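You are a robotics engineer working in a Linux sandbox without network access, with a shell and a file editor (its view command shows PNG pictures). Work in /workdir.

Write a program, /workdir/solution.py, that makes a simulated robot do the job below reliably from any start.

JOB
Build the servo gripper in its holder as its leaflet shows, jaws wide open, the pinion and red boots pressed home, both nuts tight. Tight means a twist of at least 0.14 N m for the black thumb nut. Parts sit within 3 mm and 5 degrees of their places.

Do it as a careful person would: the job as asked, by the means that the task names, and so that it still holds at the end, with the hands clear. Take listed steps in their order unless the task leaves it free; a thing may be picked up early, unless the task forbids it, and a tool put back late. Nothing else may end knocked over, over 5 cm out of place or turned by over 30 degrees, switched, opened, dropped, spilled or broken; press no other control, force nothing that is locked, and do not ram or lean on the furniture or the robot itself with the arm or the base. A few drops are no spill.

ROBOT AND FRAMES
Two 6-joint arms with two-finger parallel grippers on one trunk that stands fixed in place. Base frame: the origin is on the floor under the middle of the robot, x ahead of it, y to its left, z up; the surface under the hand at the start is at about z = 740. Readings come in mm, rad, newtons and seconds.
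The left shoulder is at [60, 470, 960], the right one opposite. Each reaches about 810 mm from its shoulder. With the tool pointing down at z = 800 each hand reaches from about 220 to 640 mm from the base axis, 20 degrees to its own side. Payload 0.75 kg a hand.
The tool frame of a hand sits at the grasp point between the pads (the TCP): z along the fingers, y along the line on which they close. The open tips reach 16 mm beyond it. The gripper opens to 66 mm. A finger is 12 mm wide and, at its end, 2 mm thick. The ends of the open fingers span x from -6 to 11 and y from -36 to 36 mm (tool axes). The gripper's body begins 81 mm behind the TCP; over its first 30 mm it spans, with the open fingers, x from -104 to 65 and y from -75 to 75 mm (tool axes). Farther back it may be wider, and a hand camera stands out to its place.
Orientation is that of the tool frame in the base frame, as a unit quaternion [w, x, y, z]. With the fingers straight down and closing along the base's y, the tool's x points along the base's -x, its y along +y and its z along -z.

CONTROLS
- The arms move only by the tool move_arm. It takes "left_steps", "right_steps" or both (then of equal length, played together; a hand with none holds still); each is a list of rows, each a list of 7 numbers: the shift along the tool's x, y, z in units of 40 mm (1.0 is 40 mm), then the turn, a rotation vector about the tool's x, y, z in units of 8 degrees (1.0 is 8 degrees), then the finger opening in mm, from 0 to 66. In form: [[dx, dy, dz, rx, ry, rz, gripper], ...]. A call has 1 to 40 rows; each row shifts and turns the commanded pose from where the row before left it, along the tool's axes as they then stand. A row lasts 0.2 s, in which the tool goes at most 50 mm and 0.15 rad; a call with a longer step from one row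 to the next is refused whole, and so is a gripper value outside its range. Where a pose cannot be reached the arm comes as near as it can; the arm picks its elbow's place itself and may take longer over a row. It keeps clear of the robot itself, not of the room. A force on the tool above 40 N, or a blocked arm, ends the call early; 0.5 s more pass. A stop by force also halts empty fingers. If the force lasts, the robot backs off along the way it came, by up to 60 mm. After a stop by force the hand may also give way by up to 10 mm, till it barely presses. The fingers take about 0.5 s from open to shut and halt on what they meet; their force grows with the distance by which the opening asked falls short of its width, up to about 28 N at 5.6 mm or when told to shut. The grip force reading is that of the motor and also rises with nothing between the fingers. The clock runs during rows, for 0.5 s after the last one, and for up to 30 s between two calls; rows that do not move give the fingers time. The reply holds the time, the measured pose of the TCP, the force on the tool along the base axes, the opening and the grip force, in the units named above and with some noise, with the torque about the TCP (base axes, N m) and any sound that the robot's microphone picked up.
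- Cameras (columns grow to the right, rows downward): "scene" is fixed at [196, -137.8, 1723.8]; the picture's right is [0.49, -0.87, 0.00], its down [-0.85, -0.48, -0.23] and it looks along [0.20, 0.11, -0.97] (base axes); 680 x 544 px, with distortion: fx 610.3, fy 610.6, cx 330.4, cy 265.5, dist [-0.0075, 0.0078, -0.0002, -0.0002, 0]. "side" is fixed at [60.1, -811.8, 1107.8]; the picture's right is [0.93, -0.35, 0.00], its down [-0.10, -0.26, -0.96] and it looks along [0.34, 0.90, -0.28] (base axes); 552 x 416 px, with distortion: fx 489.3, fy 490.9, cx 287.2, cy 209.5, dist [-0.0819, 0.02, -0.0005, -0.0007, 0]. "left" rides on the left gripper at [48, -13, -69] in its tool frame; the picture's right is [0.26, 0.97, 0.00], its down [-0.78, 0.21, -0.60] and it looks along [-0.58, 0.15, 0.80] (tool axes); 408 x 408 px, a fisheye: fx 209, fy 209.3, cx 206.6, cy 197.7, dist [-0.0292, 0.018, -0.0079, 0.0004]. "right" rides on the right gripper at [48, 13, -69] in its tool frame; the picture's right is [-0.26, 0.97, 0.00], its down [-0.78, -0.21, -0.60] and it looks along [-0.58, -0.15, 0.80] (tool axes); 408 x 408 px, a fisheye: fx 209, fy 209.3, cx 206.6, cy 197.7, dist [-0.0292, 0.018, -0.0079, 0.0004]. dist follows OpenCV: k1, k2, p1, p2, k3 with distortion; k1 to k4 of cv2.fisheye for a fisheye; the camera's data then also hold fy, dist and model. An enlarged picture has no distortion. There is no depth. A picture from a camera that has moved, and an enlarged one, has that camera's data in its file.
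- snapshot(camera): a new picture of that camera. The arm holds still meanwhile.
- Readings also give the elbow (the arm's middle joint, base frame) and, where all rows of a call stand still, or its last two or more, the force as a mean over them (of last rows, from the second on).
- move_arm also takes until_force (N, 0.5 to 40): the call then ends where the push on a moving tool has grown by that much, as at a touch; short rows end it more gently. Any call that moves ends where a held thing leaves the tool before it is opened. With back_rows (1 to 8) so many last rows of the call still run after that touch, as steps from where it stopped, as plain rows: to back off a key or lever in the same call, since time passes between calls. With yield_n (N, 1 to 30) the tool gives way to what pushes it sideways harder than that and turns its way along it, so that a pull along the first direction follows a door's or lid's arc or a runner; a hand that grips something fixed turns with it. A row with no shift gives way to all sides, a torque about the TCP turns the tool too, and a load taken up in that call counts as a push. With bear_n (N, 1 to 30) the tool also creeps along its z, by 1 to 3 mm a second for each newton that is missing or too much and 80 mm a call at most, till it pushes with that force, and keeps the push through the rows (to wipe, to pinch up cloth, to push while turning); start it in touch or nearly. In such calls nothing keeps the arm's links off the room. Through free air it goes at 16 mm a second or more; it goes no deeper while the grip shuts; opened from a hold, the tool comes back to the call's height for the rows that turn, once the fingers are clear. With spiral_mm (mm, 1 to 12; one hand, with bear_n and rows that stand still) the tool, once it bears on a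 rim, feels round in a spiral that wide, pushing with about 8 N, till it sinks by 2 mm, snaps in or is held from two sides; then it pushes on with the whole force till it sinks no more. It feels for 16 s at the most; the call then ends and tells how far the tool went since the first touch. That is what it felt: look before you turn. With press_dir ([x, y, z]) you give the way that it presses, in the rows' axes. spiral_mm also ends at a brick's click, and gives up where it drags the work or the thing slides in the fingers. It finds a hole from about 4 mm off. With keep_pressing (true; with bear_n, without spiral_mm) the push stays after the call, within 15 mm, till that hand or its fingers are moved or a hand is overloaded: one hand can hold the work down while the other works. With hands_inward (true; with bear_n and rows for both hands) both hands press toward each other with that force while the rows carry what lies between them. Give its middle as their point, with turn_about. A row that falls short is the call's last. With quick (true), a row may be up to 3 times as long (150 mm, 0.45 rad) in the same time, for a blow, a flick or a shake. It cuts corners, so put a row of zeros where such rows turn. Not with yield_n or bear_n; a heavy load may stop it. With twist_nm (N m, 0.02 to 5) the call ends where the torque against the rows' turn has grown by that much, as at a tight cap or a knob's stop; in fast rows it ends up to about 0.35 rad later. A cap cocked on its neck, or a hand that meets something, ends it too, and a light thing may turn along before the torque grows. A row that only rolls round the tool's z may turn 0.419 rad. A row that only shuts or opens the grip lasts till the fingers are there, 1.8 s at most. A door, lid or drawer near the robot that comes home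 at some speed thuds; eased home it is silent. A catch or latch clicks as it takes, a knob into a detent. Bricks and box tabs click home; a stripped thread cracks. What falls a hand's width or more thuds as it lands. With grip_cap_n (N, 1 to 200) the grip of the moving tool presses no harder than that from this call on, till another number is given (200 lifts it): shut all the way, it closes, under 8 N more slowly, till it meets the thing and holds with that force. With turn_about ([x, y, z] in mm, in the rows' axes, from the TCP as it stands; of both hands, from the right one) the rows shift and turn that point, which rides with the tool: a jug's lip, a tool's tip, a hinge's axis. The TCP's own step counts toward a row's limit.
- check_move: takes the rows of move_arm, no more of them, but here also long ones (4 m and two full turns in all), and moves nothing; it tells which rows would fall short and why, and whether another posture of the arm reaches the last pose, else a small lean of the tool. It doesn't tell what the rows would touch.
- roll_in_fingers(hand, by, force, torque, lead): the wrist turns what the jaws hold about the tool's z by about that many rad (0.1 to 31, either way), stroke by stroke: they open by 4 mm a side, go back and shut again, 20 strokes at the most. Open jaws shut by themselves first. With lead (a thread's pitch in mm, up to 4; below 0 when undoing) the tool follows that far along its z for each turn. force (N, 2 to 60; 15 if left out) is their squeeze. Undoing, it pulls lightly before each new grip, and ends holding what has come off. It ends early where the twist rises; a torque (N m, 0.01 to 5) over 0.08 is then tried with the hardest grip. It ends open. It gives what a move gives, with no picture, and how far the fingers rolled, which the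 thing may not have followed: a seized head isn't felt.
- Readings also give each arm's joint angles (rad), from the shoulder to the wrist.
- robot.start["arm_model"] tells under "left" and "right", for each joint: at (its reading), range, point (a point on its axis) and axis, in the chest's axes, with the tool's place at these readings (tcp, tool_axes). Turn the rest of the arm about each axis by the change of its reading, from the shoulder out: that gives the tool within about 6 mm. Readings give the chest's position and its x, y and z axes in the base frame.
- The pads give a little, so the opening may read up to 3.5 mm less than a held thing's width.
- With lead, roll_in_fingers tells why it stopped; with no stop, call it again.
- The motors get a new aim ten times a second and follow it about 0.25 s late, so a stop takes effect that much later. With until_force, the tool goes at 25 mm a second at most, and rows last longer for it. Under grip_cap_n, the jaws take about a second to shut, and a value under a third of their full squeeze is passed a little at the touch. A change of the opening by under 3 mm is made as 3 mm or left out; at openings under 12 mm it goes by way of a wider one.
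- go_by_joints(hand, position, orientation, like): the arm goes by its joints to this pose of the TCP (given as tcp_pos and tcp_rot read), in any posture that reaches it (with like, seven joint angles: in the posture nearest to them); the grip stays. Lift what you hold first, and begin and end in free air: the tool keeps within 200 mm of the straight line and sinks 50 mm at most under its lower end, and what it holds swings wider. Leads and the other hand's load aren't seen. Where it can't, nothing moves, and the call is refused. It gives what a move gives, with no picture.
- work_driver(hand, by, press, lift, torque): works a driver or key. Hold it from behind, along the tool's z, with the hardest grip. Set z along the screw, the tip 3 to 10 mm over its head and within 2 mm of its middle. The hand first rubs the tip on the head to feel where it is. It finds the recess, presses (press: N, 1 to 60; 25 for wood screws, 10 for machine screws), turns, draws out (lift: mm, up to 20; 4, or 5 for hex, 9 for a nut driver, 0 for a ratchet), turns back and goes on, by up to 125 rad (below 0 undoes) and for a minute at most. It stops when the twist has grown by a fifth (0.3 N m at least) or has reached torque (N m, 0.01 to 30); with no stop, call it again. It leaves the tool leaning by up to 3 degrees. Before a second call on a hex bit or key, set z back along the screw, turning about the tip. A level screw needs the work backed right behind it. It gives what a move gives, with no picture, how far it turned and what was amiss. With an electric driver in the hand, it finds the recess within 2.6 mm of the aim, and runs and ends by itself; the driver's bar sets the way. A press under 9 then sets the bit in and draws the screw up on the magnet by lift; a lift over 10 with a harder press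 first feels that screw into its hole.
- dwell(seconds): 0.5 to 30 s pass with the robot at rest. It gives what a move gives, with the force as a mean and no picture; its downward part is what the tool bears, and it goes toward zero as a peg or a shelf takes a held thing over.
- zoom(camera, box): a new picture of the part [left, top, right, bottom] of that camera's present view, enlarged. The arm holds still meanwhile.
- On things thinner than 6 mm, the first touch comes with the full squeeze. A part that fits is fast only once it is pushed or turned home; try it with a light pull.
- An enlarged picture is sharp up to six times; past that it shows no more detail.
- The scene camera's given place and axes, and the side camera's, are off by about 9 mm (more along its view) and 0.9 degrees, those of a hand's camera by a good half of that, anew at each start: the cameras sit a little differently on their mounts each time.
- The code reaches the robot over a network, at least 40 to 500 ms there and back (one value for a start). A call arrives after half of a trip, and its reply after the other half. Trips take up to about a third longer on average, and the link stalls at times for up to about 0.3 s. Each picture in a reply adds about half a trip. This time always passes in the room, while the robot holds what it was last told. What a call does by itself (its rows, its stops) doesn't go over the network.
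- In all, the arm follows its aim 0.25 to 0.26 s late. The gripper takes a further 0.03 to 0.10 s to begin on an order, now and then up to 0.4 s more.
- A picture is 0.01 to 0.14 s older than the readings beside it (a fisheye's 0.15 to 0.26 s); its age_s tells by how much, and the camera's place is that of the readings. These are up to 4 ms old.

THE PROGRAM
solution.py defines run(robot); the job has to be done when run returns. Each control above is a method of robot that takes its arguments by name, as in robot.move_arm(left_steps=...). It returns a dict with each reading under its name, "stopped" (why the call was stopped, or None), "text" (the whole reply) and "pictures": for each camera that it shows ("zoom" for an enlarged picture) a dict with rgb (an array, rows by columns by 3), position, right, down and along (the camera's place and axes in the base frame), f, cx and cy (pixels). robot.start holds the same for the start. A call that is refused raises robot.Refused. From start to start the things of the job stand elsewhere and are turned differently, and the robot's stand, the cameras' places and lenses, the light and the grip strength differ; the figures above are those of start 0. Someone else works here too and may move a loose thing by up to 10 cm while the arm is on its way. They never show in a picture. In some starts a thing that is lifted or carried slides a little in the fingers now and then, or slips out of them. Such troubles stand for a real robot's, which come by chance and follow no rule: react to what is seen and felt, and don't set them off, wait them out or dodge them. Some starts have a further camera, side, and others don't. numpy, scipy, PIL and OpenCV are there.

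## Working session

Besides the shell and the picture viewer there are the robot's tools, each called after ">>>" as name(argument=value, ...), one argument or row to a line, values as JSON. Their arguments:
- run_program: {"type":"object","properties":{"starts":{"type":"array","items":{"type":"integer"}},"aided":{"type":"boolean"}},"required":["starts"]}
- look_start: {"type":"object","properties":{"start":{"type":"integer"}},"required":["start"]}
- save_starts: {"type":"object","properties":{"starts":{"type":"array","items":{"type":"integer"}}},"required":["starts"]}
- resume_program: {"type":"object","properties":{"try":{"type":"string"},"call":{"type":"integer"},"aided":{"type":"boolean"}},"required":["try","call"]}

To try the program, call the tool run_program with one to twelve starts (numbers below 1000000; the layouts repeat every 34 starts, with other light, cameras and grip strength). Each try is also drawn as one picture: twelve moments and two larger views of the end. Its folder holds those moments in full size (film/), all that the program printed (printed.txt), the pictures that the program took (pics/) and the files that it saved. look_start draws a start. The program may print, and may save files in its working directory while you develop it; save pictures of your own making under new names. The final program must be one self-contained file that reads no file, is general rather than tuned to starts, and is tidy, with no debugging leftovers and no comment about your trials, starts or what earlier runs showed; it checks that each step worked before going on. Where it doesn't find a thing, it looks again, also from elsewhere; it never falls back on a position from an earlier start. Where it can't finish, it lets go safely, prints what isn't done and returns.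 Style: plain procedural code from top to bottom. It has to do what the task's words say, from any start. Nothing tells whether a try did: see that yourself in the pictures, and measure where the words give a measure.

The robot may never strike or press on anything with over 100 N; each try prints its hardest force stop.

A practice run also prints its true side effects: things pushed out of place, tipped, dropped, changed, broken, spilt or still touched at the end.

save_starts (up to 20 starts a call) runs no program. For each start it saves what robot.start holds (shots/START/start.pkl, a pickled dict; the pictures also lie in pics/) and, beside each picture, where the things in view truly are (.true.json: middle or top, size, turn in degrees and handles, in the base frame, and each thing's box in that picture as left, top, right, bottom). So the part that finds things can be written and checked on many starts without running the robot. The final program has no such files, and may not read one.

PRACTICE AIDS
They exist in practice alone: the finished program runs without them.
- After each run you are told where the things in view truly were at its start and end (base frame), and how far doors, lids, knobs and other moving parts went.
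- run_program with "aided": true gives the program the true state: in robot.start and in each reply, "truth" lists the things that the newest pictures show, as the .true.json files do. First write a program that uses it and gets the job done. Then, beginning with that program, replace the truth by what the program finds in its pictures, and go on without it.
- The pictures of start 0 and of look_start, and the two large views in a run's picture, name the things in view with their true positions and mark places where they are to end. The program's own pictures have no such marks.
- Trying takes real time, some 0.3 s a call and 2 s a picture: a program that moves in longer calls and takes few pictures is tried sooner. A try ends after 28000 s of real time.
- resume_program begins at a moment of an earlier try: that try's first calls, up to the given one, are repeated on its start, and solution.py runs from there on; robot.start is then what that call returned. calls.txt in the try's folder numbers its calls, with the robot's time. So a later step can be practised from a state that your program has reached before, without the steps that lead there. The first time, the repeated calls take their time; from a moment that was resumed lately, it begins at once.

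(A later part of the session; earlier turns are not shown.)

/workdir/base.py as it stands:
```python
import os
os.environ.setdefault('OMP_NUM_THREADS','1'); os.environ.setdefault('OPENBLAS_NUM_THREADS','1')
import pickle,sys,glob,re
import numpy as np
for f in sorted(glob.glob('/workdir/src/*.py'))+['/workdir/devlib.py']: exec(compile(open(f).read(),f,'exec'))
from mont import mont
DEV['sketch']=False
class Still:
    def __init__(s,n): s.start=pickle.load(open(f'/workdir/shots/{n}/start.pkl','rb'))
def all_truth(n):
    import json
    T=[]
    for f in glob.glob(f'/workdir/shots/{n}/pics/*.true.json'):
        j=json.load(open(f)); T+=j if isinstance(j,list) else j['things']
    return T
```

```bash
cd /workdir && ls && wc -l src/*.py && cp -r src src_029 && cat build.py && cat dev_solution.py && cat ed.py
```

```text
__pycache__
base.py
build.py
dev0.py
dev_solution.py
devlib.py
drv_full.py
ed.py
exp_nut.py
fake.py
final.py
fm.py
kin0.py
lay.py
lay2.py
lg.sh
lib0.py
meas.py
mont.py
pic.py
pics
plot.py
pm.py
rec.py
rect.py
replay.py
runs
shots
show.py
solution.py
src
src_026
src_027
src_028
start0
stat1.py
t1.py
t10.py
t11.py
t12.py
t13.py
t14.py
t15.py
t16.py
t17.py
t18.py
t19.py
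t2.py
t20.py
t21.py
t22.py
t23.py
t24.py
t25.py
t26.py
t27.py
t28.py
t29.py
t3.py
t30.py
t31.py
t32.py
t33.py
t4.py
t40.py
t41.py
t42.py
t43.py
t44.py
t45.py
t46.py
t47.py
t48.py
t49.py
t5.py
t50.py
t51.py
t52.py
t53.py
t54.py
t6.py
t7.py
t8.py
t9.py
v
   102 src/a_geometry.py
   101 src/b_shapes.py
   127 src/c_models.py
   191 src/d_vision.py
    65 src/e_arm.py
   219 src/f_calibration.py
   293 src/g_motion.py
   292 src/h_planning.py
   405 src/i_survey.py
   174 src/j_handling.py
   298 src/k_steps.py
   148 src/l_nuts.py
   132 src/m_run.py
  2547 total
"""src/*.py -> final.py (no development lines)"""
import glob,re,sys
parts=[]
for f in sorted(glob.glob('/workdir/src/*.py')):
    s=''.join(l for l in open(f) if not l.rstrip().endswith('#D'))
    parts.append(s.strip('\n'))
s='\n\n\n'.join(parts)+'\n'
open('/workdir/final.py','w').write(s)
compile(s,'final.py','exec')
for w in ('note(','sketch(','peek(','truth','DEV','pickle','open(','checkpoint'):
    for i,l in enumerate(s.split('\n')):
        if re.search(r'(?<![\w_])'+re.escape(w),l): print('LEFT',i+1,l)
print(len(s.split('\n')),'lines; over 120:',sum(len(l)>120 for l in s.split('\n')))
import sys; sys.path.insert(0,'/workdir')
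from base import *
import base
def run(robot):
    DEV['sketch']=True
    dev_run(robot,base.run)
def edit(f,*pairs):
    p='/workdir/'+f; s=open(p).read()
    for a,b in pairs:
        if isinstance(a,tuple): i=s.index(a[0]); j=s.index(a[1],i) if a[1] else len(s); s=s[:i]+b+s[j:]
        else: assert a in s,(f,a); s=s.replace(a,b)
    open(p,'w').write(s)
```

```bash
cd /workdir && cat src/a_geometry.py src/b_shapes.py src/c_models.py
```

```text
import itertools

import cv2
import numpy as np
from scipy.spatial import ConvexHull

# ---------------------------------------------------------------------------
# Poses: 4 x 4 matrices, millimetres and radians
# ---------------------------------------------------------------------------

DEG = np.pi / 180
UP = np.array([0.0, 0.0, 1.0])


def unit(v):
    return np.asarray(v, float) / (np.linalg.norm(v, axis=-1, keepdims=True) + 1e-12)


def shift(x, y=None, z=None):
    pose = np.eye(4)
    pose[:3, 3] = x if y is None else (x, y, z)
    return pose


def turn(vector):
    pose = np.eye(4)
    pose[:3, :3] = cv2.Rodrigues(np.asarray(vector, float))[0]
    return pose


def turn_x(angle):
    return turn([angle, 0, 0])


def turn_y(angle):
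    return turn([0, angle, 0])


def turn_z(angle):
    return turn([0, 0, angle])


def inverse(pose):
    result = np.eye(4)
    result[:3, :3] = pose[:3, :3].T
    result[:3, 3] = -pose[:3, :3].T @ pose[:3, 3]
    return result


def apply(pose, points):
    return np.asarray(points, float) @ pose[:3, :3].T + pose[:3, 3]


def from_six(six):
    """Pose from a shift and a rotation vector."""
    return shift(six[:3]) @ turn(six[3:])


def to_six(pose):
    rot = pose[:3, :3]
    axis = np.array([rot[2, 1] - rot[1, 2], rot[0, 2] - rot[2, 0], rot[1, 0] - rot[0, 1]]) / 2
    sine, cosine = np.linalg.norm(axis), (np.trace(rot) - 1) / 2
    if cosine < -0.99:
        vector = cv2.Rodrigues(np.ascontiguousarray(rot))[0].ravel()
    else:
        vector = axis * (np.arctan2(sine, cosine) / sine if sine > 1e-9 else 1.0)
    return np.concatenate([pose[:3, 3], vector])


def yaw_of(pose):
    return np.arctan2(pose[1, 0] - pose[0, 1], pose[0, 0] + pose[1, 1])


def tilt_of(pose):
    return np.arccos(np.clip(pose[2, 2], -1, 1))


def wrap(angle, period=2 * np.pi):
    return (angle + period / 2) % period - period / 2


def spread(mm, degrees):
    """The covariance of a pose, from one or three standard deviations of each kind."""
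    return np.diag(np.concatenate([np.ones(3) * mm, np.ones(3) * degrees * DEG]) ** 2)


def between(start, end, share):
    """The pose that share of the way along the straight line and the shortest turn."""
    pose = start @ turn(to_six(inverse(start) @ end)[3:] * share)
    pose[:3, 3] = start[:3, 3] + share * (end[:3, 3] - start[:3, 3])
    return pose


def lifted(pose, height):
    return shift(0, 0, height) @ pose


def about(pivot, motion):
    """A motion that is given along the pivot's axes."""
    return pivot @ motion @ inverse(pivot)


# ---------------------------------------------------------------------------
# Shapes: convex solids (what they hide and hit) and their edges (what is seen)
# ---------------------------------------------------------------------------

EDGE_STEP = 1.5


def hull_planes(corners):
    """Faces [nx, ny, nz, d] of the convex hull; inside is n.p + d < 0."""
    planes = ConvexHull(corners).equations
    return planes[np.unique(planes.round(4), axis=0, return_index=True)[1]]


def segment(a, b):
    """Samples [point, direction] along a straight edge."""
    a, b = np.asarray(a, float), np.asarray(b, float)
    count = max(1, int(round(np.linalg.norm(b - a) / EDGE_STEP)))
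    points = a + (np.arange(count)[:, None] + 0.5) / count * (b - a)
    return np.hstack([points, np.tile(unit(b - a), (count, 1))])


def outline(polygon, z):
    return np.vstack([segment([*a, z], [*b, z]) for a, b in zip(polygon, np.roll(polygon, -1, 0))])


def circle(x, y, radius, z):
    count = max(12, int(2 * np.pi * radius / EDGE_STEP))
    a = np.arange(count) * 2 * np.pi / count
    return np.column_stack([x + radius * np.cos(a), y + radius * np.sin(a), 0 * a + z,
                            -np.sin(a), np.cos(a), 0 * a])


def rectangle(x0, x1, y0, y1):
    return np.array([[x0, y0], [x1, y0], [x1, y1], [x0, y1]], float)


def raised(polygon, z0, z1):
    return np.array([[x, y, z] for z in (z0, z1) for x, y in polygon])


def block(x0, x1, y0, y1, z0, z1):
    polygon = rectangle(x0, x1, y0, y1)
    edges = [outline(polygon, z0), outline(polygon, z1)]
    edges += [segment([x, y, z0], [x, y, z1]) for x, y in polygon]
    return {"corners": raised(polygon, z0, z1), "edges": np.vstack(edges)}


def loft(near, far):
    """The solid between two polygons in space; the far one's sides are no edges."""
    edges = [segment(a, b) for a, b in [*zip(near, far), *zip(near, np.roll(near, -1, 0))]]
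    return {"corners": np.vstack([near, far]).astype(float), "edges": np.vstack(edges)}


def rounded_slab(half_x, half_y, radius, z0, z1):
    polygon = []
    for quarter, (sx, sy) in enumerate([(1, 1), (-1, 1), (-1, -1), (1, -1)]):
        for a in (quarter + np.linspace(0, 1, 4)) * np.pi / 2:
            polygon.append([sx * (half_x - radius) + radius * np.cos(a),
                            sy * (half_y - radius) + radius * np.sin(a)])
    polygon = np.array(polygon)
    return {"corners": raised(polygon, z0, z1),
            "edges": np.vstack([outline(polygon, z0), outline(polygon, z1)])}


def cylinder(x, y, radius, z0, z1, rims=(0, 1)):
    a = np.arange(16) * np.pi / 8
    polygon = np.column_stack([x + radius * np.cos(a), y + radius * np.sin(a)])
    edges = [np.zeros((0, 6))] + [circle(x, y, radius, (z0, z1)[rim]) for rim in rims]
    return {"corners": raised(polygon, z0, z1), "edges": np.vstack(edges),
            "round": (x, y, radius, z0, z1)}


def depth_outside(solids, points):
    """How far each point lies outside the nearest solid (below zero: inside)."""
    planes, starts = solids
    distance = points @ planes[:, :3].T + planes[:, 3]
    return np.maximum.reduceat(distance, starts, axis=1).min(axis=1)


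def join_solids(plane_sets):
    starts = np.cumsum([0] + [len(planes) for planes in plane_sets[:-1]])
    return np.vstack(plane_sets), starts


def make_shape(pieces, marks=(), hidden=()):
    """Union of pieces. Marks are further edges; hidden pieces have no edges."""
    solids = join_solids([hull_planes(piece["corners"]) for piece in [*pieces, *hidden]])
    edges = np.vstack([piece["edges"] for piece in pieces])
    first = unit(np.cross(edges[:, 3:], [0.31, 0.17, 0.93]))
    second = np.cross(edges[:, 3:], first)
    filled = sum(depth_outside(solids, edges[:, :3] + 0.4 * (np.cos(a) * first + np.sin(a) * second)) < 0
                 for a in (np.arange(24) + 0.37) * np.pi / 12)
    edges = edges[(np.abs(filled - 12) > 2) & (filled < 22)]
    corners = np.vstack([piece["corners"] for piece in [*pieces, *hidden]])
    return {"solids": solids, "edges": np.vstack([edges, *marks]), "marks": np.vstack([edges[:0], *marks]),
            "corners": corners,
            "low": corners.min(axis=0), "high": corners.max(axis=0),
            "pieces": [piece["corners"] for piece in [*pieces, *hidden]],
            "rounds": [piece["round"] for piece in pieces if "round" in piece]}


# ---------------------------------------------------------------------------
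# The kit and the gripper. A part's frame has z up as it is built in, from its underside.
# ---------------------------------------------------------------------------

SIDES = (-1, 1)
STUD_Y = 33.0
TOOTH = 2 * np.pi / 24


def mirrored(side, near, far):
    return sorted([side * near, side * far])


def housing_shape():
    """The origin is on the table under the servo's shaft."""
    pieces = [block(-42, -10.6, -42, 42, 4, 32.7), block(30.6, 42, -42, 42, 4, 32.7)]
    for side in SIDES:
        pieces += [block(-42, 42, *mirrored(side, 10.6, 42), 4, 32.7),
                   block(-42, 42, *mirrored(side, 27, 42), 32.7, 45),
                   cylinder(0, side * STUD_Y, 3, 45, 72.5, rims=())]
    marks = [circle(0, side * STUD_Y, 2.7, 72.7) for side in SIDES] + [outline(rectangle(-10.6, 30.6, -10.6, 10.6), 32.7)]
    return make_shape(pieces, marks, hidden=[block(-12, 32, -12, 12, 4, 7)])


def holder_shape():
    """The tray that the housing stands in, with a millimetre of play."""
    pieces = []
    for side in SIDES:
        pieces += [block(-48, 48, *mirrored(side, 43.3, 48), 0, 18),
                   block(*mirrored(side, 43.3, 48), -48, 48, 0, 18),
                   block(*mirrored(side, 48, 57.5), -47.7, 47.7, 0, 3)]
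    return make_shape(pieces, [circle(side * 53.5, y, 3.7, 3.3) for side in SIDES for y in (-35.8, 35.8)])


def servo_shape():
    pieces = [block(-19.75, 19.75, -9.85, 9.85, 0.3, 34.9), block(-26.7, 26.7, -8.9, 8.9, 25.1, 27.4),
              cylinder(-9.9, 0, 3, 35.9, 41.8, rims=())]
    holes = [circle(a * 24.1, b * 4.95, 1.8, 27.4) for a in SIDES for b in SIDES]
    return make_shape(pieces, holes + [circle(-9.9, 0, 3, 41.8)] * 3)


def plate_shape():
    pieces, marks = [rounded_slab(50, 42, 5, 0, 4)], [circle(0, 0, 7.4, 4)]
    for side in SIDES:
        pieces += [block(-50, 50, *mirrored(side, 20.4, 24.6), 4, 12),
                   block(*mirrored(side, 46.5, 50), -20.4, 20.4, 4, 10),
                   cylinder(0, side * STUD_Y, 8, 4, 12)]
        pieces += [block(*mirrored(end, 15, 46.5), *mirrored(side, 8.8, 11.2), 4, 5.5) for end in SIDES]
        marks.append(circle(0, side * STUD_Y, 3.3, 12))
    return make_shape(pieces, marks)


def pinion_shape():
    marks = [circle(0, 0, 5.2, 25.1)]
    for tooth in range(24):
        flanks = [[11.0, -1.0, 12.15], [13.15, -0.35, 12.15], [13.15, 0.35, 12.15], [11.0, 1.0, 12.15]]
        a, b, c, d = apply(turn_z(tooth * TOOTH), flanks)
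        marks += [segment(a, b), segment(c, d)]
    pieces = [cylinder(0, 0, 6.12, 12.15, 24.2), cylinder(0, 0, 12.85, 4.3, 12.05, rims=())]
    return make_shape(pieces, marks, hidden=[cylinder(0, 0, 6, 0, 4.3)])


def rack_shape():
    """The origin is under the post's middle; the bar runs along -x with its teeth toward -y."""
    pieces = [block(-6, 6, -8, 8, 0, 48.8), block(-56, 6, 12, 20, 0, 7.6), block(-6, 6, 8, 12, 2.5, 7.6)]
    return make_shape(pieces, [outline(rectangle(-4.8, 4.8, -6.8, 6.8), 50)])


def cover_shape():
    holes = [circle(0, 0, 6.5, 8)] + [circle(0, side * STUD_Y, 3.3, 8) for side in SIDES]
    return make_shape([rounded_slab(18, 42, 8, 0, 8)], holes)


def nut_shape():
    return make_shape([cylinder(0, 0, 10.7, 7, 14.9, rims=(1,)), cylinder(0, 0, 6.75, 0, 7, rims=(0,))], [circle(0, 0, 9.6, 16)])


def boot_shape():
    mouth, seam = outline(rectangle(-7.6, 7.6, -9.5, 9.5), 0), outline(rectangle(-9.25, 9.25, -11.25, 11.25), 20.8)
    return make_shape([block(-9.25, 9.25, -11.25, 11.25, 0, 23.7)], [mouth, seam])


def finger_shape(side):
    """One finger of the shut gripper, in the tool frame."""
    mirror = np.array([1, side, 1])
    tip = np.array([[-0.9, 0, 16], [9.3, 0, 16], [9.3, 0.1, 16], [-0.9, 0.1, 16]])
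    middle = np.array([[-14.4, 3.7, -22], [16.3, 3.7, -22], [16.3, 19.4, -22], [-14.4, 19.4, -22]])
    root = [(16.3, -22), (25, -31), (28, -38), (27, -44), (21, -50), (21, -81), (-22, -81), (-22, -45), (-14.4, -22)]
    root = np.array([[x, y, z] for x, z in root for y in (4.5, 24)])
    return make_shape([loft(tip * mirror, middle * mirror)], hidden=[{"corners": root * mirror}])


SHAPES = {"holder": holder_shape(), "housing": housing_shape(), "servo": servo_shape(), "plate": plate_shape(),
          "pinion": pinion_shape(), "rack": rack_shape(), "cover": cover_shape(), "nut": nut_shape(),
          "boot": boot_shape()}
FINGERS = {side: finger_shape(side) for side in SIDES}


def surface_points(corners, spacing):
    """Points on the lines between all corners of a convex solid, no closer together than needed."""
    shares = np.linspace(0, 1, int(np.ptp(corners, axis=0).max() / spacing) + 2)[:, None, None, None]
    points = (corners[:, None] * shares + corners * (1 - shares)).reshape(-1, 3)
    points = np.vstack([corners, points[depth_outside(join_solids([hull_planes(corners)]), points) > -0.3]])
    return points[np.sort(np.unique(np.round(points / spacing), axis=0, return_index=True)[1])]


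def hand_points():
    """The gripper's bar, its two camera housings and the wrist."""
    solids = [block(-25, 25, -76, 76, -110, -80), block(38, 65, -25, 25, -86, -57),
              block(-104, -62, -23, 23, -125, -87), block(-45, 32, -32, 32, -235, -110)]
    return np.vstack([surface_points(solid["corners"], 22) for solid in solids])


TIP = np.array([4.2, 0.0, 15.0])
HAND_POINTS = hand_points()
HAND_CORNERS = HAND_POINTS[ConvexHull(HAND_POINTS).vertices]
FINGER_POINTS = np.vstack([surface_points(piece, spacing) for piece, spacing in zip(FINGERS[1]["pieces"], (3.5, 9))])


def finger_points(opening):
    return np.vstack([(FINGER_POINTS + [0, opening / 2, 0]) * [1, side, 1] for side in SIDES])


def finger_bodies(tool, opening):
    return [(FINGERS[side], tool @ shift(0, side * opening / 2, 0)) for side in SIDES]
```

```bash
cd /workdir && cat src/d_vision.py src/e_arm.py src/f_calibration.py
```

```text
# ---------------------------------------------------------------------------
# Finding a known shape in a picture. A body is a pair (shape, pose).
# ---------------------------------------------------------------------------

def make_view(picture):
    """An enlarged picture with its lens and its colour gradients."""
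    rgb = cv2.GaussianBlur(np.asarray(picture["rgb"], np.float32), (0, 0), 0.8)
    red, green, blue = np.moveaxis(rgb, 2, 0)
    tones = np.dstack([(red + green + blue) / 3, (red - green) * 0.9, (red + green - 2 * blue) * 0.5])
    level = cv2.GaussianBlur(tones[..., 0], (0, 0), 7)[..., None] + 25
    gradients = np.dstack([cv2.Sobel(tones, cv2.CV_32F, 1, 0), cv2.Sobel(tones, cv2.CV_32F, 0, 1)]) / (8 * level)
    grain = float(np.median(np.linalg.norm(gradients[::3, ::3], axis=2)))
    return {"rgb": rgb, "gradients": gradients, "faint": 0.003 + 1.5 * grain,
            "f": picture["f"], "centre": np.array([picture["cx"], picture["cy"]]),
            "size": np.array(rgb.shape[1::-1])}


def project(view, points):
    """Pixels of points that are given in the camera's frame."""
    return points[..., :2] / np.maximum(points[..., 2:], 1e-3) * view["f"] + view["centre"]


def sample(image, pixels):
    pixels = np.asarray(pixels, np.float32)
    flat = pixels.reshape(-1, 2)
    padded = np.vstack([flat, np.zeros((-len(flat) % 256 + 256, 2), np.float32)]).reshape(-1, 256, 2)
    values = cv2.remap(image, padded, None, cv2.INTER_LINEAR, borderMode=cv2.BORDER_REPLICATE)
    return values.reshape(-1, *image.shape[2:])[:len(flat)].reshape(*pixels.shape[:-1], *image.shape[2:])


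def in_picture(view, points, margin=3):
    pixels = project(view, points)
    return (points[:, 2] > 10) & np.all((pixels > margin) & (pixels < view["size"] - 1 - margin), axis=1)


def blocked(bodies, points, grow=-0.2):
    """Whether the bodies stand between the camera and each point (all in the camera's frame)."""
    result = np.zeros(len(points), bool)
    for shape, pose in bodies:
        planes, starts = shape["solids"]
        normals = planes[:, :3] @ pose[:3, :3].T
        at_camera = planes[:, 3] - normals @ pose[:3, 3] - grow
        rate = points @ normals.T
        rate[np.abs(rate) < 1e-9] = 1e-9
        crossing = -at_camera / rate
        enter = np.maximum.reduceat(np.where(rate < 0, crossing, 0), starts, axis=1)
        leave = np.minimum.reduceat(np.where(rate > 0, crossing, 1), starts, axis=1)
        result |= np.any(np.maximum(enter, 0) < np.minimum(leave, 1), axis=1)
    return result


def seen_edges(view, bodies, screens=(), most=600):
    """Edge samples of the bodies that nothing hides, in the camera's frame."""
    edges = []
    for shape, pose in bodies:
        eye = inverse(pose)[:3, 3]
        own = [shape["edges"]]
        for x, y, radius, z0, z1 in shape["rounds"]:
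            away = np.hypot(eye[0] - x, eye[1] - y)
            if away > 1.2 * radius:
                for side in (-1, 1):
                    a = np.arctan2(eye[1] - y, eye[0] - x) + side * np.arccos(radius / away)
                    foot = [x + radius * np.cos(a), y + radius * np.sin(a)]
                    own.append(segment([*foot, z0], [*foot, z1]))
        own = np.vstack(own)
        edges.append(np.hstack([apply(pose, own[:, :3]), own[:, 3:] @ pose[:3, :3].T]))
    edges = np.vstack(edges)
    edges = edges[in_picture(view, edges[:, :3])]
    edges = edges[np.linalg.norm(np.cross(unit(edges[:, :3]), edges[:, 3:]), axis=1) > 0.25]
    edges = edges[::1 + len(edges) // (3 * most)]
    edges = edges[~blocked(bodies, edges[:, :3])]
    edges = edges[~blocked(screens, edges[:, :3], grow=0.6)]
    return edges[::1 + len(edges) // (2 * most)]


def edge_pixels(view, edges):
    """Where the edge samples lie in the picture, and their normals there."""
    pixels = project(view, edges[:, :3])
    along = unit(project(view, edges[:, :3] + 0.1 * edges[:, 3:]) - pixels)
    return pixels, along[:, ::-1] * [1, -1]


def edge_strength(view, pixels, normals):
    """Change of colour across the normals, and the part of it that runs the wrong way."""
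    gradient = np.concatenate([sample(view["gradients"][..., :3], pixels),
                               sample(view["gradients"][..., 3:], pixels)], axis=-1)
    nx, ny = normals[..., :1], normals[..., 1:]
    across = np.linalg.norm(gradient[..., :3] * nx + gradient[..., 3:] * ny, axis=-1)
    along = np.linalg.norm(gradient[..., :3] * ny - gradient[..., 3:] * nx, axis=-1)
    return across, along


def match_edges(view, pixels, normals, reach):
    """For each sample the offset to the likeliest edge along its normal, and its merit."""
    offsets = np.arange(-24, 25) * max(0.5, reach / 20)
    offsets = offsets[np.abs(offsets) <= reach + 1]
    across, along = edge_strength(view, pixels[:, None] + offsets[:, None] * normals[:, None], normals[:, None])
    clear = np.maximum(across - 1.3 * along, 0)
    merit = clear ** 2 / (clear ** 2 + view["faint"] ** 2) * (0.75 + 0.25 * clear / (clear + 8 * view["faint"]))
    merit[:, 1:-1] *= (across[:, 1:-1] >= across[:, :-2]) & (across[:, 1:-1] >= across[:, 2:])
    merit[:, [0, -1]] = 0
    best = np.clip(np.argmax(merit * np.exp(-(offsets / reach) ** 2), axis=1), 1, len(offsets) - 2)
    rows = np.arange(len(pixels))
    before, at, after = (across[rows, best + k] for k in (-1, 0, 1))
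    fine = np.clip((before - after) / (2 * np.minimum(before - 2 * at + after, -1e-9)), -0.5, 0.5)
    return offsets[best] + fine * (offsets[1] - offsets[0]), merit[rows, best]


def pixel_slopes(view, points, normals, pivot):
    """How far samples move along their normals for small shifts and turns about the pivot."""
    depth = points[:, 2:]
    pull = np.hstack([normals, -np.sum(normals * points[:, :2], axis=1, keepdims=True) / depth]) * view["f"] / depth
    return np.hstack([pull @ pivot[:3, :3], np.cross(points - pivot[:3, 3], pull) @ pivot[:3, :3]])


def fit_edges(view, bodies, pivot, doubt, screens=(), start=None, reaches=(9, 6, 4, 3, 2, 2)):
    """Move the bodies as one, about the pivot, till their edges lie on the picture's.

    All poses are in the camera's frame. doubt is the covariance of the given place, along the
    pivot's axes. Gives the motion, the share of edges found, and the information that they hold.
    """
    motion, trust = np.eye(4) if start is None else start, np.linalg.inv(doubt)
    result = {"motion": motion, "six": np.zeros(6), "found": 0.0, "count": 0, "information": np.zeros((6, 6))}
    for reach in reaches:
        edges = seen_edges(view, [(shape, motion @ pose) for shape, pose in bodies], screens)
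        if len(edges) < 12:
            return dict(result, found=0.0)
        pixels, normals = edge_pixels(view, edges)
        offset, merit = match_edges(view, pixels, normals, reach)
        slopes = pixel_slopes(view, edges[:, :3], normals, motion @ pivot)
        so_far = to_six(inverse(pivot) @ motion @ pivot)
        worth = min(1.0, 40 / len(edges)) / max(0.5, reach / 5) ** 2
        step = np.zeros(6)
        for width in (1.2, 0.8, 0.6, 0.5):
            left_over = (offset - slopes @ step) / max(width * reach, 1.2)
            weight = worth * merit * np.maximum(1 - left_over ** 2, 0) ** 2
            information = slopes.T @ (slopes * weight[:, None])
            step = np.linalg.solve(information + trust, slopes.T @ (weight * offset) - trust @ so_far)
        motion = motion @ pivot @ from_six(step) @ inverse(pivot)
        near = np.exp(-((offset - slopes @ step) / 1.3) ** 2)
        result = {"motion": motion, "six": to_six(inverse(pivot) @ motion @ pivot),
                  "found": float(np.mean(merit * near)), "count": len(edges), "information": information}
    return result


def direction_maps(view, coarse):
    """For eight edge directions, how well an edge near each pixel agrees (every coarse-th pixel)."""
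    if ("maps", coarse) not in view:
        gx, gy = view["gradients"][..., :3], view["gradients"][..., 3:]
        xx, xy, yy = (gx * gx).sum(2), (gx * gy).sum(2), (gy * gy).sum(2)
        maps = []
        for a in np.arange(8) * np.pi / 8:
            across = xx * np.cos(a) ** 2 + xy * np.sin(2 * a) + yy * np.sin(a) ** 2
            clear = np.maximum(across - 4 * (xx + yy - across), 0).astype(np.float32)
            merit = cv2.dilate(clear / (clear + (2 * view["faint"]) ** 2), np.ones((coarse | 1, coarse | 1)))
            maps.append(cv2.GaussianBlur(merit, (0, 0), 0.6 * coarse)[::coarse, ::coarse])
        view["maps", coarse] = np.array(maps, np.float32)
    return view["maps", coarse]


def best_shift(view, pixels, normals, radius, coarse=3):
    """The shift in the picture, within the radius, that puts the most samples on edges."""
    span = int(radius / coarse) + 1
    maps = np.pad(direction_maps(view, coarse), ((0, 0), (span, span + 1), (span, span + 1)))
    bins = np.round(np.arctan2(normals[:, 1], normals[:, 0]) * 8 / np.pi).astype(int) % 8
    score = np.zeros((2 * span + 1, 2 * span + 1), np.float32)
    for (column, row), which in zip(np.round(pixels / coarse).astype(int), bins):
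        score += maps[which, row:row + 2 * span + 1, column:column + 2 * span + 1]
    steps = np.arange(-span, span + 1)
    score *= (1 - 0.12 * (steps[:, None] ** 2 + steps ** 2) / span ** 2) / len(pixels)
    row, column = np.unravel_index(np.argmax(score), score.shape)
    return np.array([steps[column], steps[row]]) * coarse, float(score[row, column])


def locate(view, bodies, pivot, doubt, screens=(), starts=None, radius=0.0, keep=3):
    """Like fit_edges, from several starting motions, each first slid by up to radius mm."""
    trials = []
    for start in starts or [np.eye(4)]:
        edges = seen_edges(view, [(shape, start @ pose) for shape, pose in bodies], screens, most=150)
        if len(edges) < 12:
            continue
        middle = np.median(edges[:, :3], axis=0)
        moved, score = best_shift(view, *edge_pixels(view, edges), radius * view["f"] / middle[2])
        target = unit(middle + [*(moved * middle[2] / view["f"]), 0]) * np.linalg.norm(middle)
        trials.append((score, shift(target - middle) @ start))
    trials.sort(key=lambda trial: -trial[0])
    fits = [fit_edges(view, bodies, pivot, doubt, screens, start) for _, start in trials[:keep]]
    fits.append(fit_edges(view, bodies, pivot, doubt, screens, (starts or [None])[0]))
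    return max(fits, key=lambda fit: fit["found"] * min(1.0, fit["count"] / 40))


# ---------------------------------------------------------------------------
# The arm's kinematics. Six joint angles, from the shoulder to the wrist.
# ---------------------------------------------------------------------------

HANDS = ("left", "right")
UPPER_ARM, FOREARM, HAND_LENGTH, ELBOW_BEND = 305.9, 300.0, 199.7, 0.196


def about_z(angle):
    c, s = np.cos(angle), np.sin(angle)
    return np.array([[c, -s, 0], [s, c, 0], [0, 0, 1]])


def about_y(angle):
    c, s = np.cos(angle), np.sin(angle)
    return np.array([[c, 0, s], [0, 1, 0], [-s, 0, c]])


def arm_frames(arm, joints):
    """The tool's pose, and the axis of each joint with a point on it."""
    way, shoulder = arm["way"], arm["shoulder"]
    base = about_z(way * joints[0])
    elbow = shoulder + (base @ about_y(joints[1] + ELBOW_BEND))[:, 2] * UPPER_ARM
    fore = base @ about_y(joints[1] + joints[2])
    wrist = elbow + fore[:, 2] * FOREARM
    rolled = fore @ about_z(way * joints[3])
    pose = np.eye(4)
    pose[:3, :3] = rolled @ about_y(joints[4]) @ about_z(way * joints[5])
    pose[:3, 3] = wrist + pose[:3, 2] * HAND_LENGTH
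    axes = np.array([way * UP, base[:, 1], base[:, 1], way * fore[:, 2], rolled[:, 1], way * pose[:3, 2]])
    return pose, axes, np.array([shoulder, shoulder, elbow, wrist, wrist, wrist])


def tool_pose(arm, joints):
    return arm_frames(arm, joints)[0]


def jacobian(arm, joints):
    """Shift (mm) and turn (rad) of the tool, along the base axes, for each joint."""
    pose, axes, points = arm_frames(arm, joints)
    return np.vstack([np.cross(axes, pose[:3, 3] - points).T, axes.T])


def wrist_of(arm, pose):
    """Where the wrist is for a pose of the tool, or for an array of them, from the shoulder."""
    return pose[..., :3, 3] - pose[..., :3, 2] * HAND_LENGTH - arm["shoulder"]


def joints_for(arm, pose):
    """The elbow-up posture for a pose, or for an array of them; out of reach, the arm is stretched."""
    x, y, z = np.moveaxis(wrist_of(arm, pose), -1, 0)
    reach = np.clip(np.sqrt(x * x + y * y + z * z), 60, UPPER_ARM + FOREARM - 0.5)
    heading, slope = np.arctan2(y, x), np.arctan2(np.hypot(x, y), z)
    upper = slope - np.arccos((UPPER_ARM ** 2 + reach ** 2 - FOREARM ** 2) / (2 * UPPER_ARM * reach))
    fore = slope + np.arccos((FOREARM ** 2 + reach ** 2 - UPPER_ARM ** 2) / (2 * FOREARM * reach))
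    first, second, third = (np.moveaxis(pose[..., row, :3], -1, 0) for row in range(3))
    ahead = np.cos(heading) * first + np.sin(heading) * second
    across = np.cos(heading) * second - np.sin(heading) * first
    over, along = np.cos(fore) * ahead - np.sin(fore) * third, np.sin(fore) * ahead + np.cos(fore) * third
    way = arm["way"]
    return np.stack([way * heading, upper - ELBOW_BEND, fore - upper + ELBOW_BEND,
                     way * np.arctan2(across[2], over[2]), np.arccos(np.clip(along[2], -1, 1)),
                     way * np.arctan2(along[1], -along[0])], axis=-1)


# ---------------------------------------------------------------------------
# Where everything truly is. One estimate holds the holder's place, each camera's
# mounting and each arm's errors; pictures of known shapes refine it.
# ---------------------------------------------------------------------------

UNKNOWNS = {"holder": slice(0, 4), "scene": slice(4, 10),
            "left": slice(10, 16), "left joints": slice(16, 22), "left play": slice(22, 28), "left base": slice(28, 31),
            "right": slice(31, 37), "right joints": slice(37, 43), "right play": slice(43, 49), "right base": slice(49, 52)}
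JOINT_OFFSETS = np.array([1.6, 0.6, 0.8, 5.0, 2.5, 5.0]) * DEG
JOINT_PLAY = np.array([0.001, 0.0015, 0.002, 0.004, 0.004, 0.004])
ARM_PLAY = spread(0.3, 0.1)
TABLE_HEIGHT = 740.0


def camera_pose(picture):
    pose = shift(picture["position"])
    left, _, right = np.linalg.svd(np.column_stack([picture["right"], picture["down"], picture["along"]]))
    pose[:3, :3] = left @ right
    return pose


def read_pose(reply, hand):
    w, *vector = unit(reply[hand + "_tcp_rot"])
    return shift(reply[hand + "_tcp_pos"]) @ turn(unit(vector) * 2 * np.arctan2(np.linalg.norm(vector), w))


def start_work(robot):
    """Everything that the program keeps track of."""
    start = robot.start
    chest = np.array(start["chest position"])
    lenses = {name: {"pose": camera_pose(picture), "f": picture["f"], "fisheye": name in HANDS,
                     "centre": np.array([picture["cx"], picture["cy"]]), "size": picture["rgb"].shape[1::-1]}
              for name, picture in start["pictures"].items()}
    work = {"robot": robot, "lenses": lenses, "parts": [], "arms": {}, "touched": False, "fixtures": [], "heard": "",
            "before": None, "leaflet": np.inf, "estimate": np.zeros(52)}
    work["estimate"][2] = TABLE_HEIGHT
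    for hand, way in zip(HANDS, SIDES):
        model = start["arm_model"][hand]
        arm = {"hand": hand, "way": way, "shoulder": chest + model["point"][1], "base": np.zeros(3),
               "limits": np.delete(model["range"], 2, axis=0), "grip": start[hand + "_opening"],
               "mount": inverse(read_pose(start, hand)) @ lenses[hand]["pose"], "slack": np.zeros(6),
               "holds": None, "bound": False, "looseness": 2.0, "looked from": np.zeros(6), "joints": np.zeros(6)}
        work["arms"][hand] = arm
        take_readings(arm, start)
        arm["slack"] = np.zeros(6)
    of_arm = [*np.diag(spread([4, 4, 9], 0.45)), *JOINT_OFFSETS ** 2, *JOINT_PLAY ** 2, 25, 25, 2]
    work["doubt"] = np.diag([900, 900, 4, 0.1, *np.diag(spread([6, 6, 14], 0.7)), *of_arm, *of_arm])
    return work


def take_readings(arm, reply):
    """The pose reading is finer than the joint readings, except for its turn."""
    hand = arm["hand"]
    joints = np.delete(reply[hand + "_joint angles"], 2)
    error = to_six(read_pose(reply, hand) @ inverse(tool_pose(arm, joints)))
    error[:3] = reply[hand + "_tcp_pos"] + arm["base"] - tool_pose(arm, joints)[:3, 3]
    scale = np.array([1, 1, 1, 80, 80, 80]) / 0.06
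    slopes = jacobian(arm, joints) * scale[:, None]
    joints = joints + np.linalg.solve(slopes.T @ slopes + np.eye(6) / 0.0006 ** 2, slopes.T @ (error * scale))
    arm["slack"], arm["joints"] = arm["slack"] + arm["joints"] - joints, joints
    arm["opening"] = reply[hand + "_opening"]
    arm["force"], arm["torque"] = np.array(reply[hand + "_wrist_force"]), np.array(reply[hand + "_torque"])


def known(work, name, estimate=None):
    return (work["estimate"] if estimate is None else estimate)[UNKNOWNS[name]]


def holder_pose(work, estimate=None):
    x, y, z, yaw = known(work, "holder", estimate)
    return shift(x, y, z) @ turn_z(yaw)


def table_height(work):
    return known(work, "holder")[2]


def joint_errors(work, arm, estimate=None):
    return known(work, arm["hand"] + " joints", estimate) + known(work, arm["hand"] + " play", estimate)


def true_joints(work, arm):
    return arm["joints"] + joint_errors(work, arm)


def loosen(work, arm, joints):
    """What was learnt about the play in an arm's joints fades as they move to these angles."""
    kept, play = np.exp(-np.linalg.norm(joints - arm["looked from"]) / 0.4), UNKNOWNS[arm["hand"] + " play"]
    work["estimate"][play] *= kept
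    work["doubt"][play] *= kept
    work["doubt"][:, play] *= kept
    work["doubt"][play, play] += (1 - kept ** 2) * np.diag(JOINT_PLAY * arm["looseness"]) ** 2
    arm["looked from"] = joints


def true_tool(work, arm):
    return tool_pose(arm, true_joints(work, arm))


def true_mount(work, arm, estimate=None):
    return arm["mount"] @ from_six(known(work, arm["hand"], estimate))


def true_camera(work, view, estimate=None):
    """The true pose of the camera that took a view."""
    name = view["camera"]
    if name not in HANDS:
        return view["pose"] @ from_six(known(work, name, estimate))
    arm = work["arms"][name]
    tool = tool_pose(arm, view["joints"] + joint_errors(work, arm, estimate))
    return shift(known(work, name + " base", estimate) - arm["base"]) @ tool @ true_mount(work, arm, estimate)


def take_view(work, camera, points=None, margin=8.0):
    """An enlarged picture that holds the given points of the room, or all that the camera sees."""
    lens, arm = work["lenses"][camera], work["arms"].get(camera)
    view = {"camera": camera, "pose": lens["pose"], "joints": arm["joints"] if arm else None}
    border = 60 if arm else 0
    low, high = np.array([border, border]), np.array(lens["size"]) - border
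    if points is not None:
        points = apply(inverse(true_camera(work, view)), points)
        sideways = np.linalg.norm(points[:, :2], axis=1, keepdims=True) + 1e-9
        angle = np.arctan2(sideways, points[:, 2:])
        pixels = points[:, :2] / sideways * lens["f"] * (angle if arm else np.tan(np.minimum(angle, 1.4)))
        pixels = np.clip(pixels + lens["centre"], low, high)
        half = np.maximum(np.ptp(pixels, axis=0) / 2 + margin * lens["f"] / np.linalg.norm(points, axis=1).mean(), 34)
        middle = np.clip((pixels.min(axis=0) + pixels.max(axis=0)) / 2, low + 34, high - 34)
        low, high = np.maximum(middle - half, low), np.minimum(middle + half, high)
    picture = work["robot"].zoom(camera=camera, box=[int(v) for v in (*low, *high)])["pictures"]["zoom"]
    view.update(make_view(picture), pose=camera_pose(picture))
    if arm:
        loosen(work, arm, arm["joints"])
    return view


def placed(pose, bodies):
    return [(shape, pose @ own) for shape, own in bodies]


def refine(work, view, bodies, pose_for, play, screens=(), least=0.4):
    """Fit bodies whose pose before the camera follows from the estimate, and learn from the fit."""
    estimate, doubt = work["estimate"], work["doubt"]
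    pose = pose_for(estimate)
    back = inverse(pose)
    slopes = np.column_stack([to_six(back @ pose_for(estimate + step)) / 1e-4 for step in np.eye(len(estimate)) * 1e-4])
    expected = slopes @ doubt @ slopes.T + play
    radius = 2.5 * np.sqrt(np.trace(expected[:3, :3]))
    count = int(np.clip(4 * radius, 6, 90))
    guesses = np.random.default_rng(0).multivariate_normal(np.zeros(6), 2 * (expected + expected.T) / 2, count)
    starts = [np.eye(4)] + [pose @ from_six(guess) @ back for guess in guesses]
    fit = locate(view, placed(pose, bodies), pose, expected, screens, starts, 1.4 * radius, keep=1 + count // 12)
    fit["surprise"], fit["seen"] = fit["six"] @ np.linalg.solve(expected, fit["six"]), fit["motion"] @ pose
    fit["good"] = fit["found"] > least and fit["count"] > 25 and fit["surprise"] < 45
    note("refine", view["camera"], "found %.2f n %d surprise %.1f" % (fit["found"], fit["count"], fit["surprise"]), six(from_six(fit["six"])))  #D
    sketch(view, "refine", placed(fit["motion"] @ pose, bodies), screens)  #D
    if fit["good"]:
        gain, information = doubt @ slopes.T, fit["information"]
        work["estimate"] = estimate + gain @ np.linalg.solve(expected, fit["six"])
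        doubt = doubt - gain @ information @ np.linalg.solve(np.eye(6) + expected @ information, gain.T)
        work["doubt"] = (doubt + doubt.T) / 2
        for hand, arm in work["arms"].items():
            base = known(work, hand + " base").copy()
            arm.update(shoulder=arm["shoulder"] + base - arm["base"], base=base)
    return fit


def hand_screens(work, view, load=True):
    """The fingers, and what they hold, in the frame of their own camera."""
    arm = work["arms"].get(view["camera"])
    if arm is None:
        return []
    tool = inverse(true_mount(work, arm))
    screens = finger_bodies(tool, arm["opening"])
    if load and arm["holds"]:
        screens.append((SHAPES[arm["holds"]["kind"]], tool @ arm["in hand"]))
    return screens


def look_at_fingers(work, arm):
    """Learn how the hand's camera sits, from the open fingers."""
    bodies = finger_bodies(np.eye(4), arm["opening"])
    tips = [[x, side * 45, z] for side in SIDES for x, z in ((12, 16), (-8, -8))]
    view = take_view(work, arm["hand"], apply(true_tool(work, arm), tips), margin=10)
    return refine(work, view, bodies, lambda estimate: inverse(true_mount(work, arm, estimate)),
                  spread(0.4, 0.3))["good"]


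def built_bodies(work, but=None):
    """The holder, the housing and the parts that are built in, in the housing's frame."""
    return [(SHAPES["holder"], np.eye(4)), (SHAPES["housing"], np.eye(4))] + [
        (SHAPES[part["kind"]], part["seat"]) for part in work["parts"] if part["state"] == "built" and part is not but]


def loose_bodies(work, but=None):
    return [(SHAPES[part["kind"]], part["pose"]) for part in work["parts"]
            if part["state"] == "loose" and part["pose"] is not None and part is not but]


def housing_touched(work):
    """The housing may have slid in its holder."""
    work["touched"] = True
    work["doubt"][UNKNOWNS["holder"], UNKNOWNS["holder"]] += np.diag([0.8, 0.8, 0.0, 0.8 * DEG]) ** 2


def look_at_housing(work, camera):
    """Refine the estimate by a picture of the housing and of what is rigid with it."""
    rigid = ["housing", "plate", "cover"] + ([] if work["touched"] else ["holder"])
    is_rigid = [any(shape is SHAPES[kind] for kind in rigid) for shape, _ in built_bodies(work)]
    bodies = list(itertools.compress(built_bodies(work), is_rigid))
    others = list(itertools.compress(built_bodies(work), np.logical_not(is_rigid)))
    unsure = np.diag(work["doubt"])[UNKNOWNS[camera + " joints"]].max() > (1.8 * DEG) ** 2 if camera in HANDS else True
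    corners = np.vstack([apply(holder_pose(work) @ pose, shape["corners"]) for shape, pose in bodies])
    view = take_view(work, camera, corners, 25 if unsure else 6)
    screens = placed(inverse(true_camera(work, view)), placed(holder_pose(work), others) + loose_bodies(work))
    return refine(work, view, bodies,
                  lambda estimate: inverse(true_camera(work, view, estimate)) @ holder_pose(work, estimate),
                  ARM_PLAY, screens + hand_screens(work, view))
```

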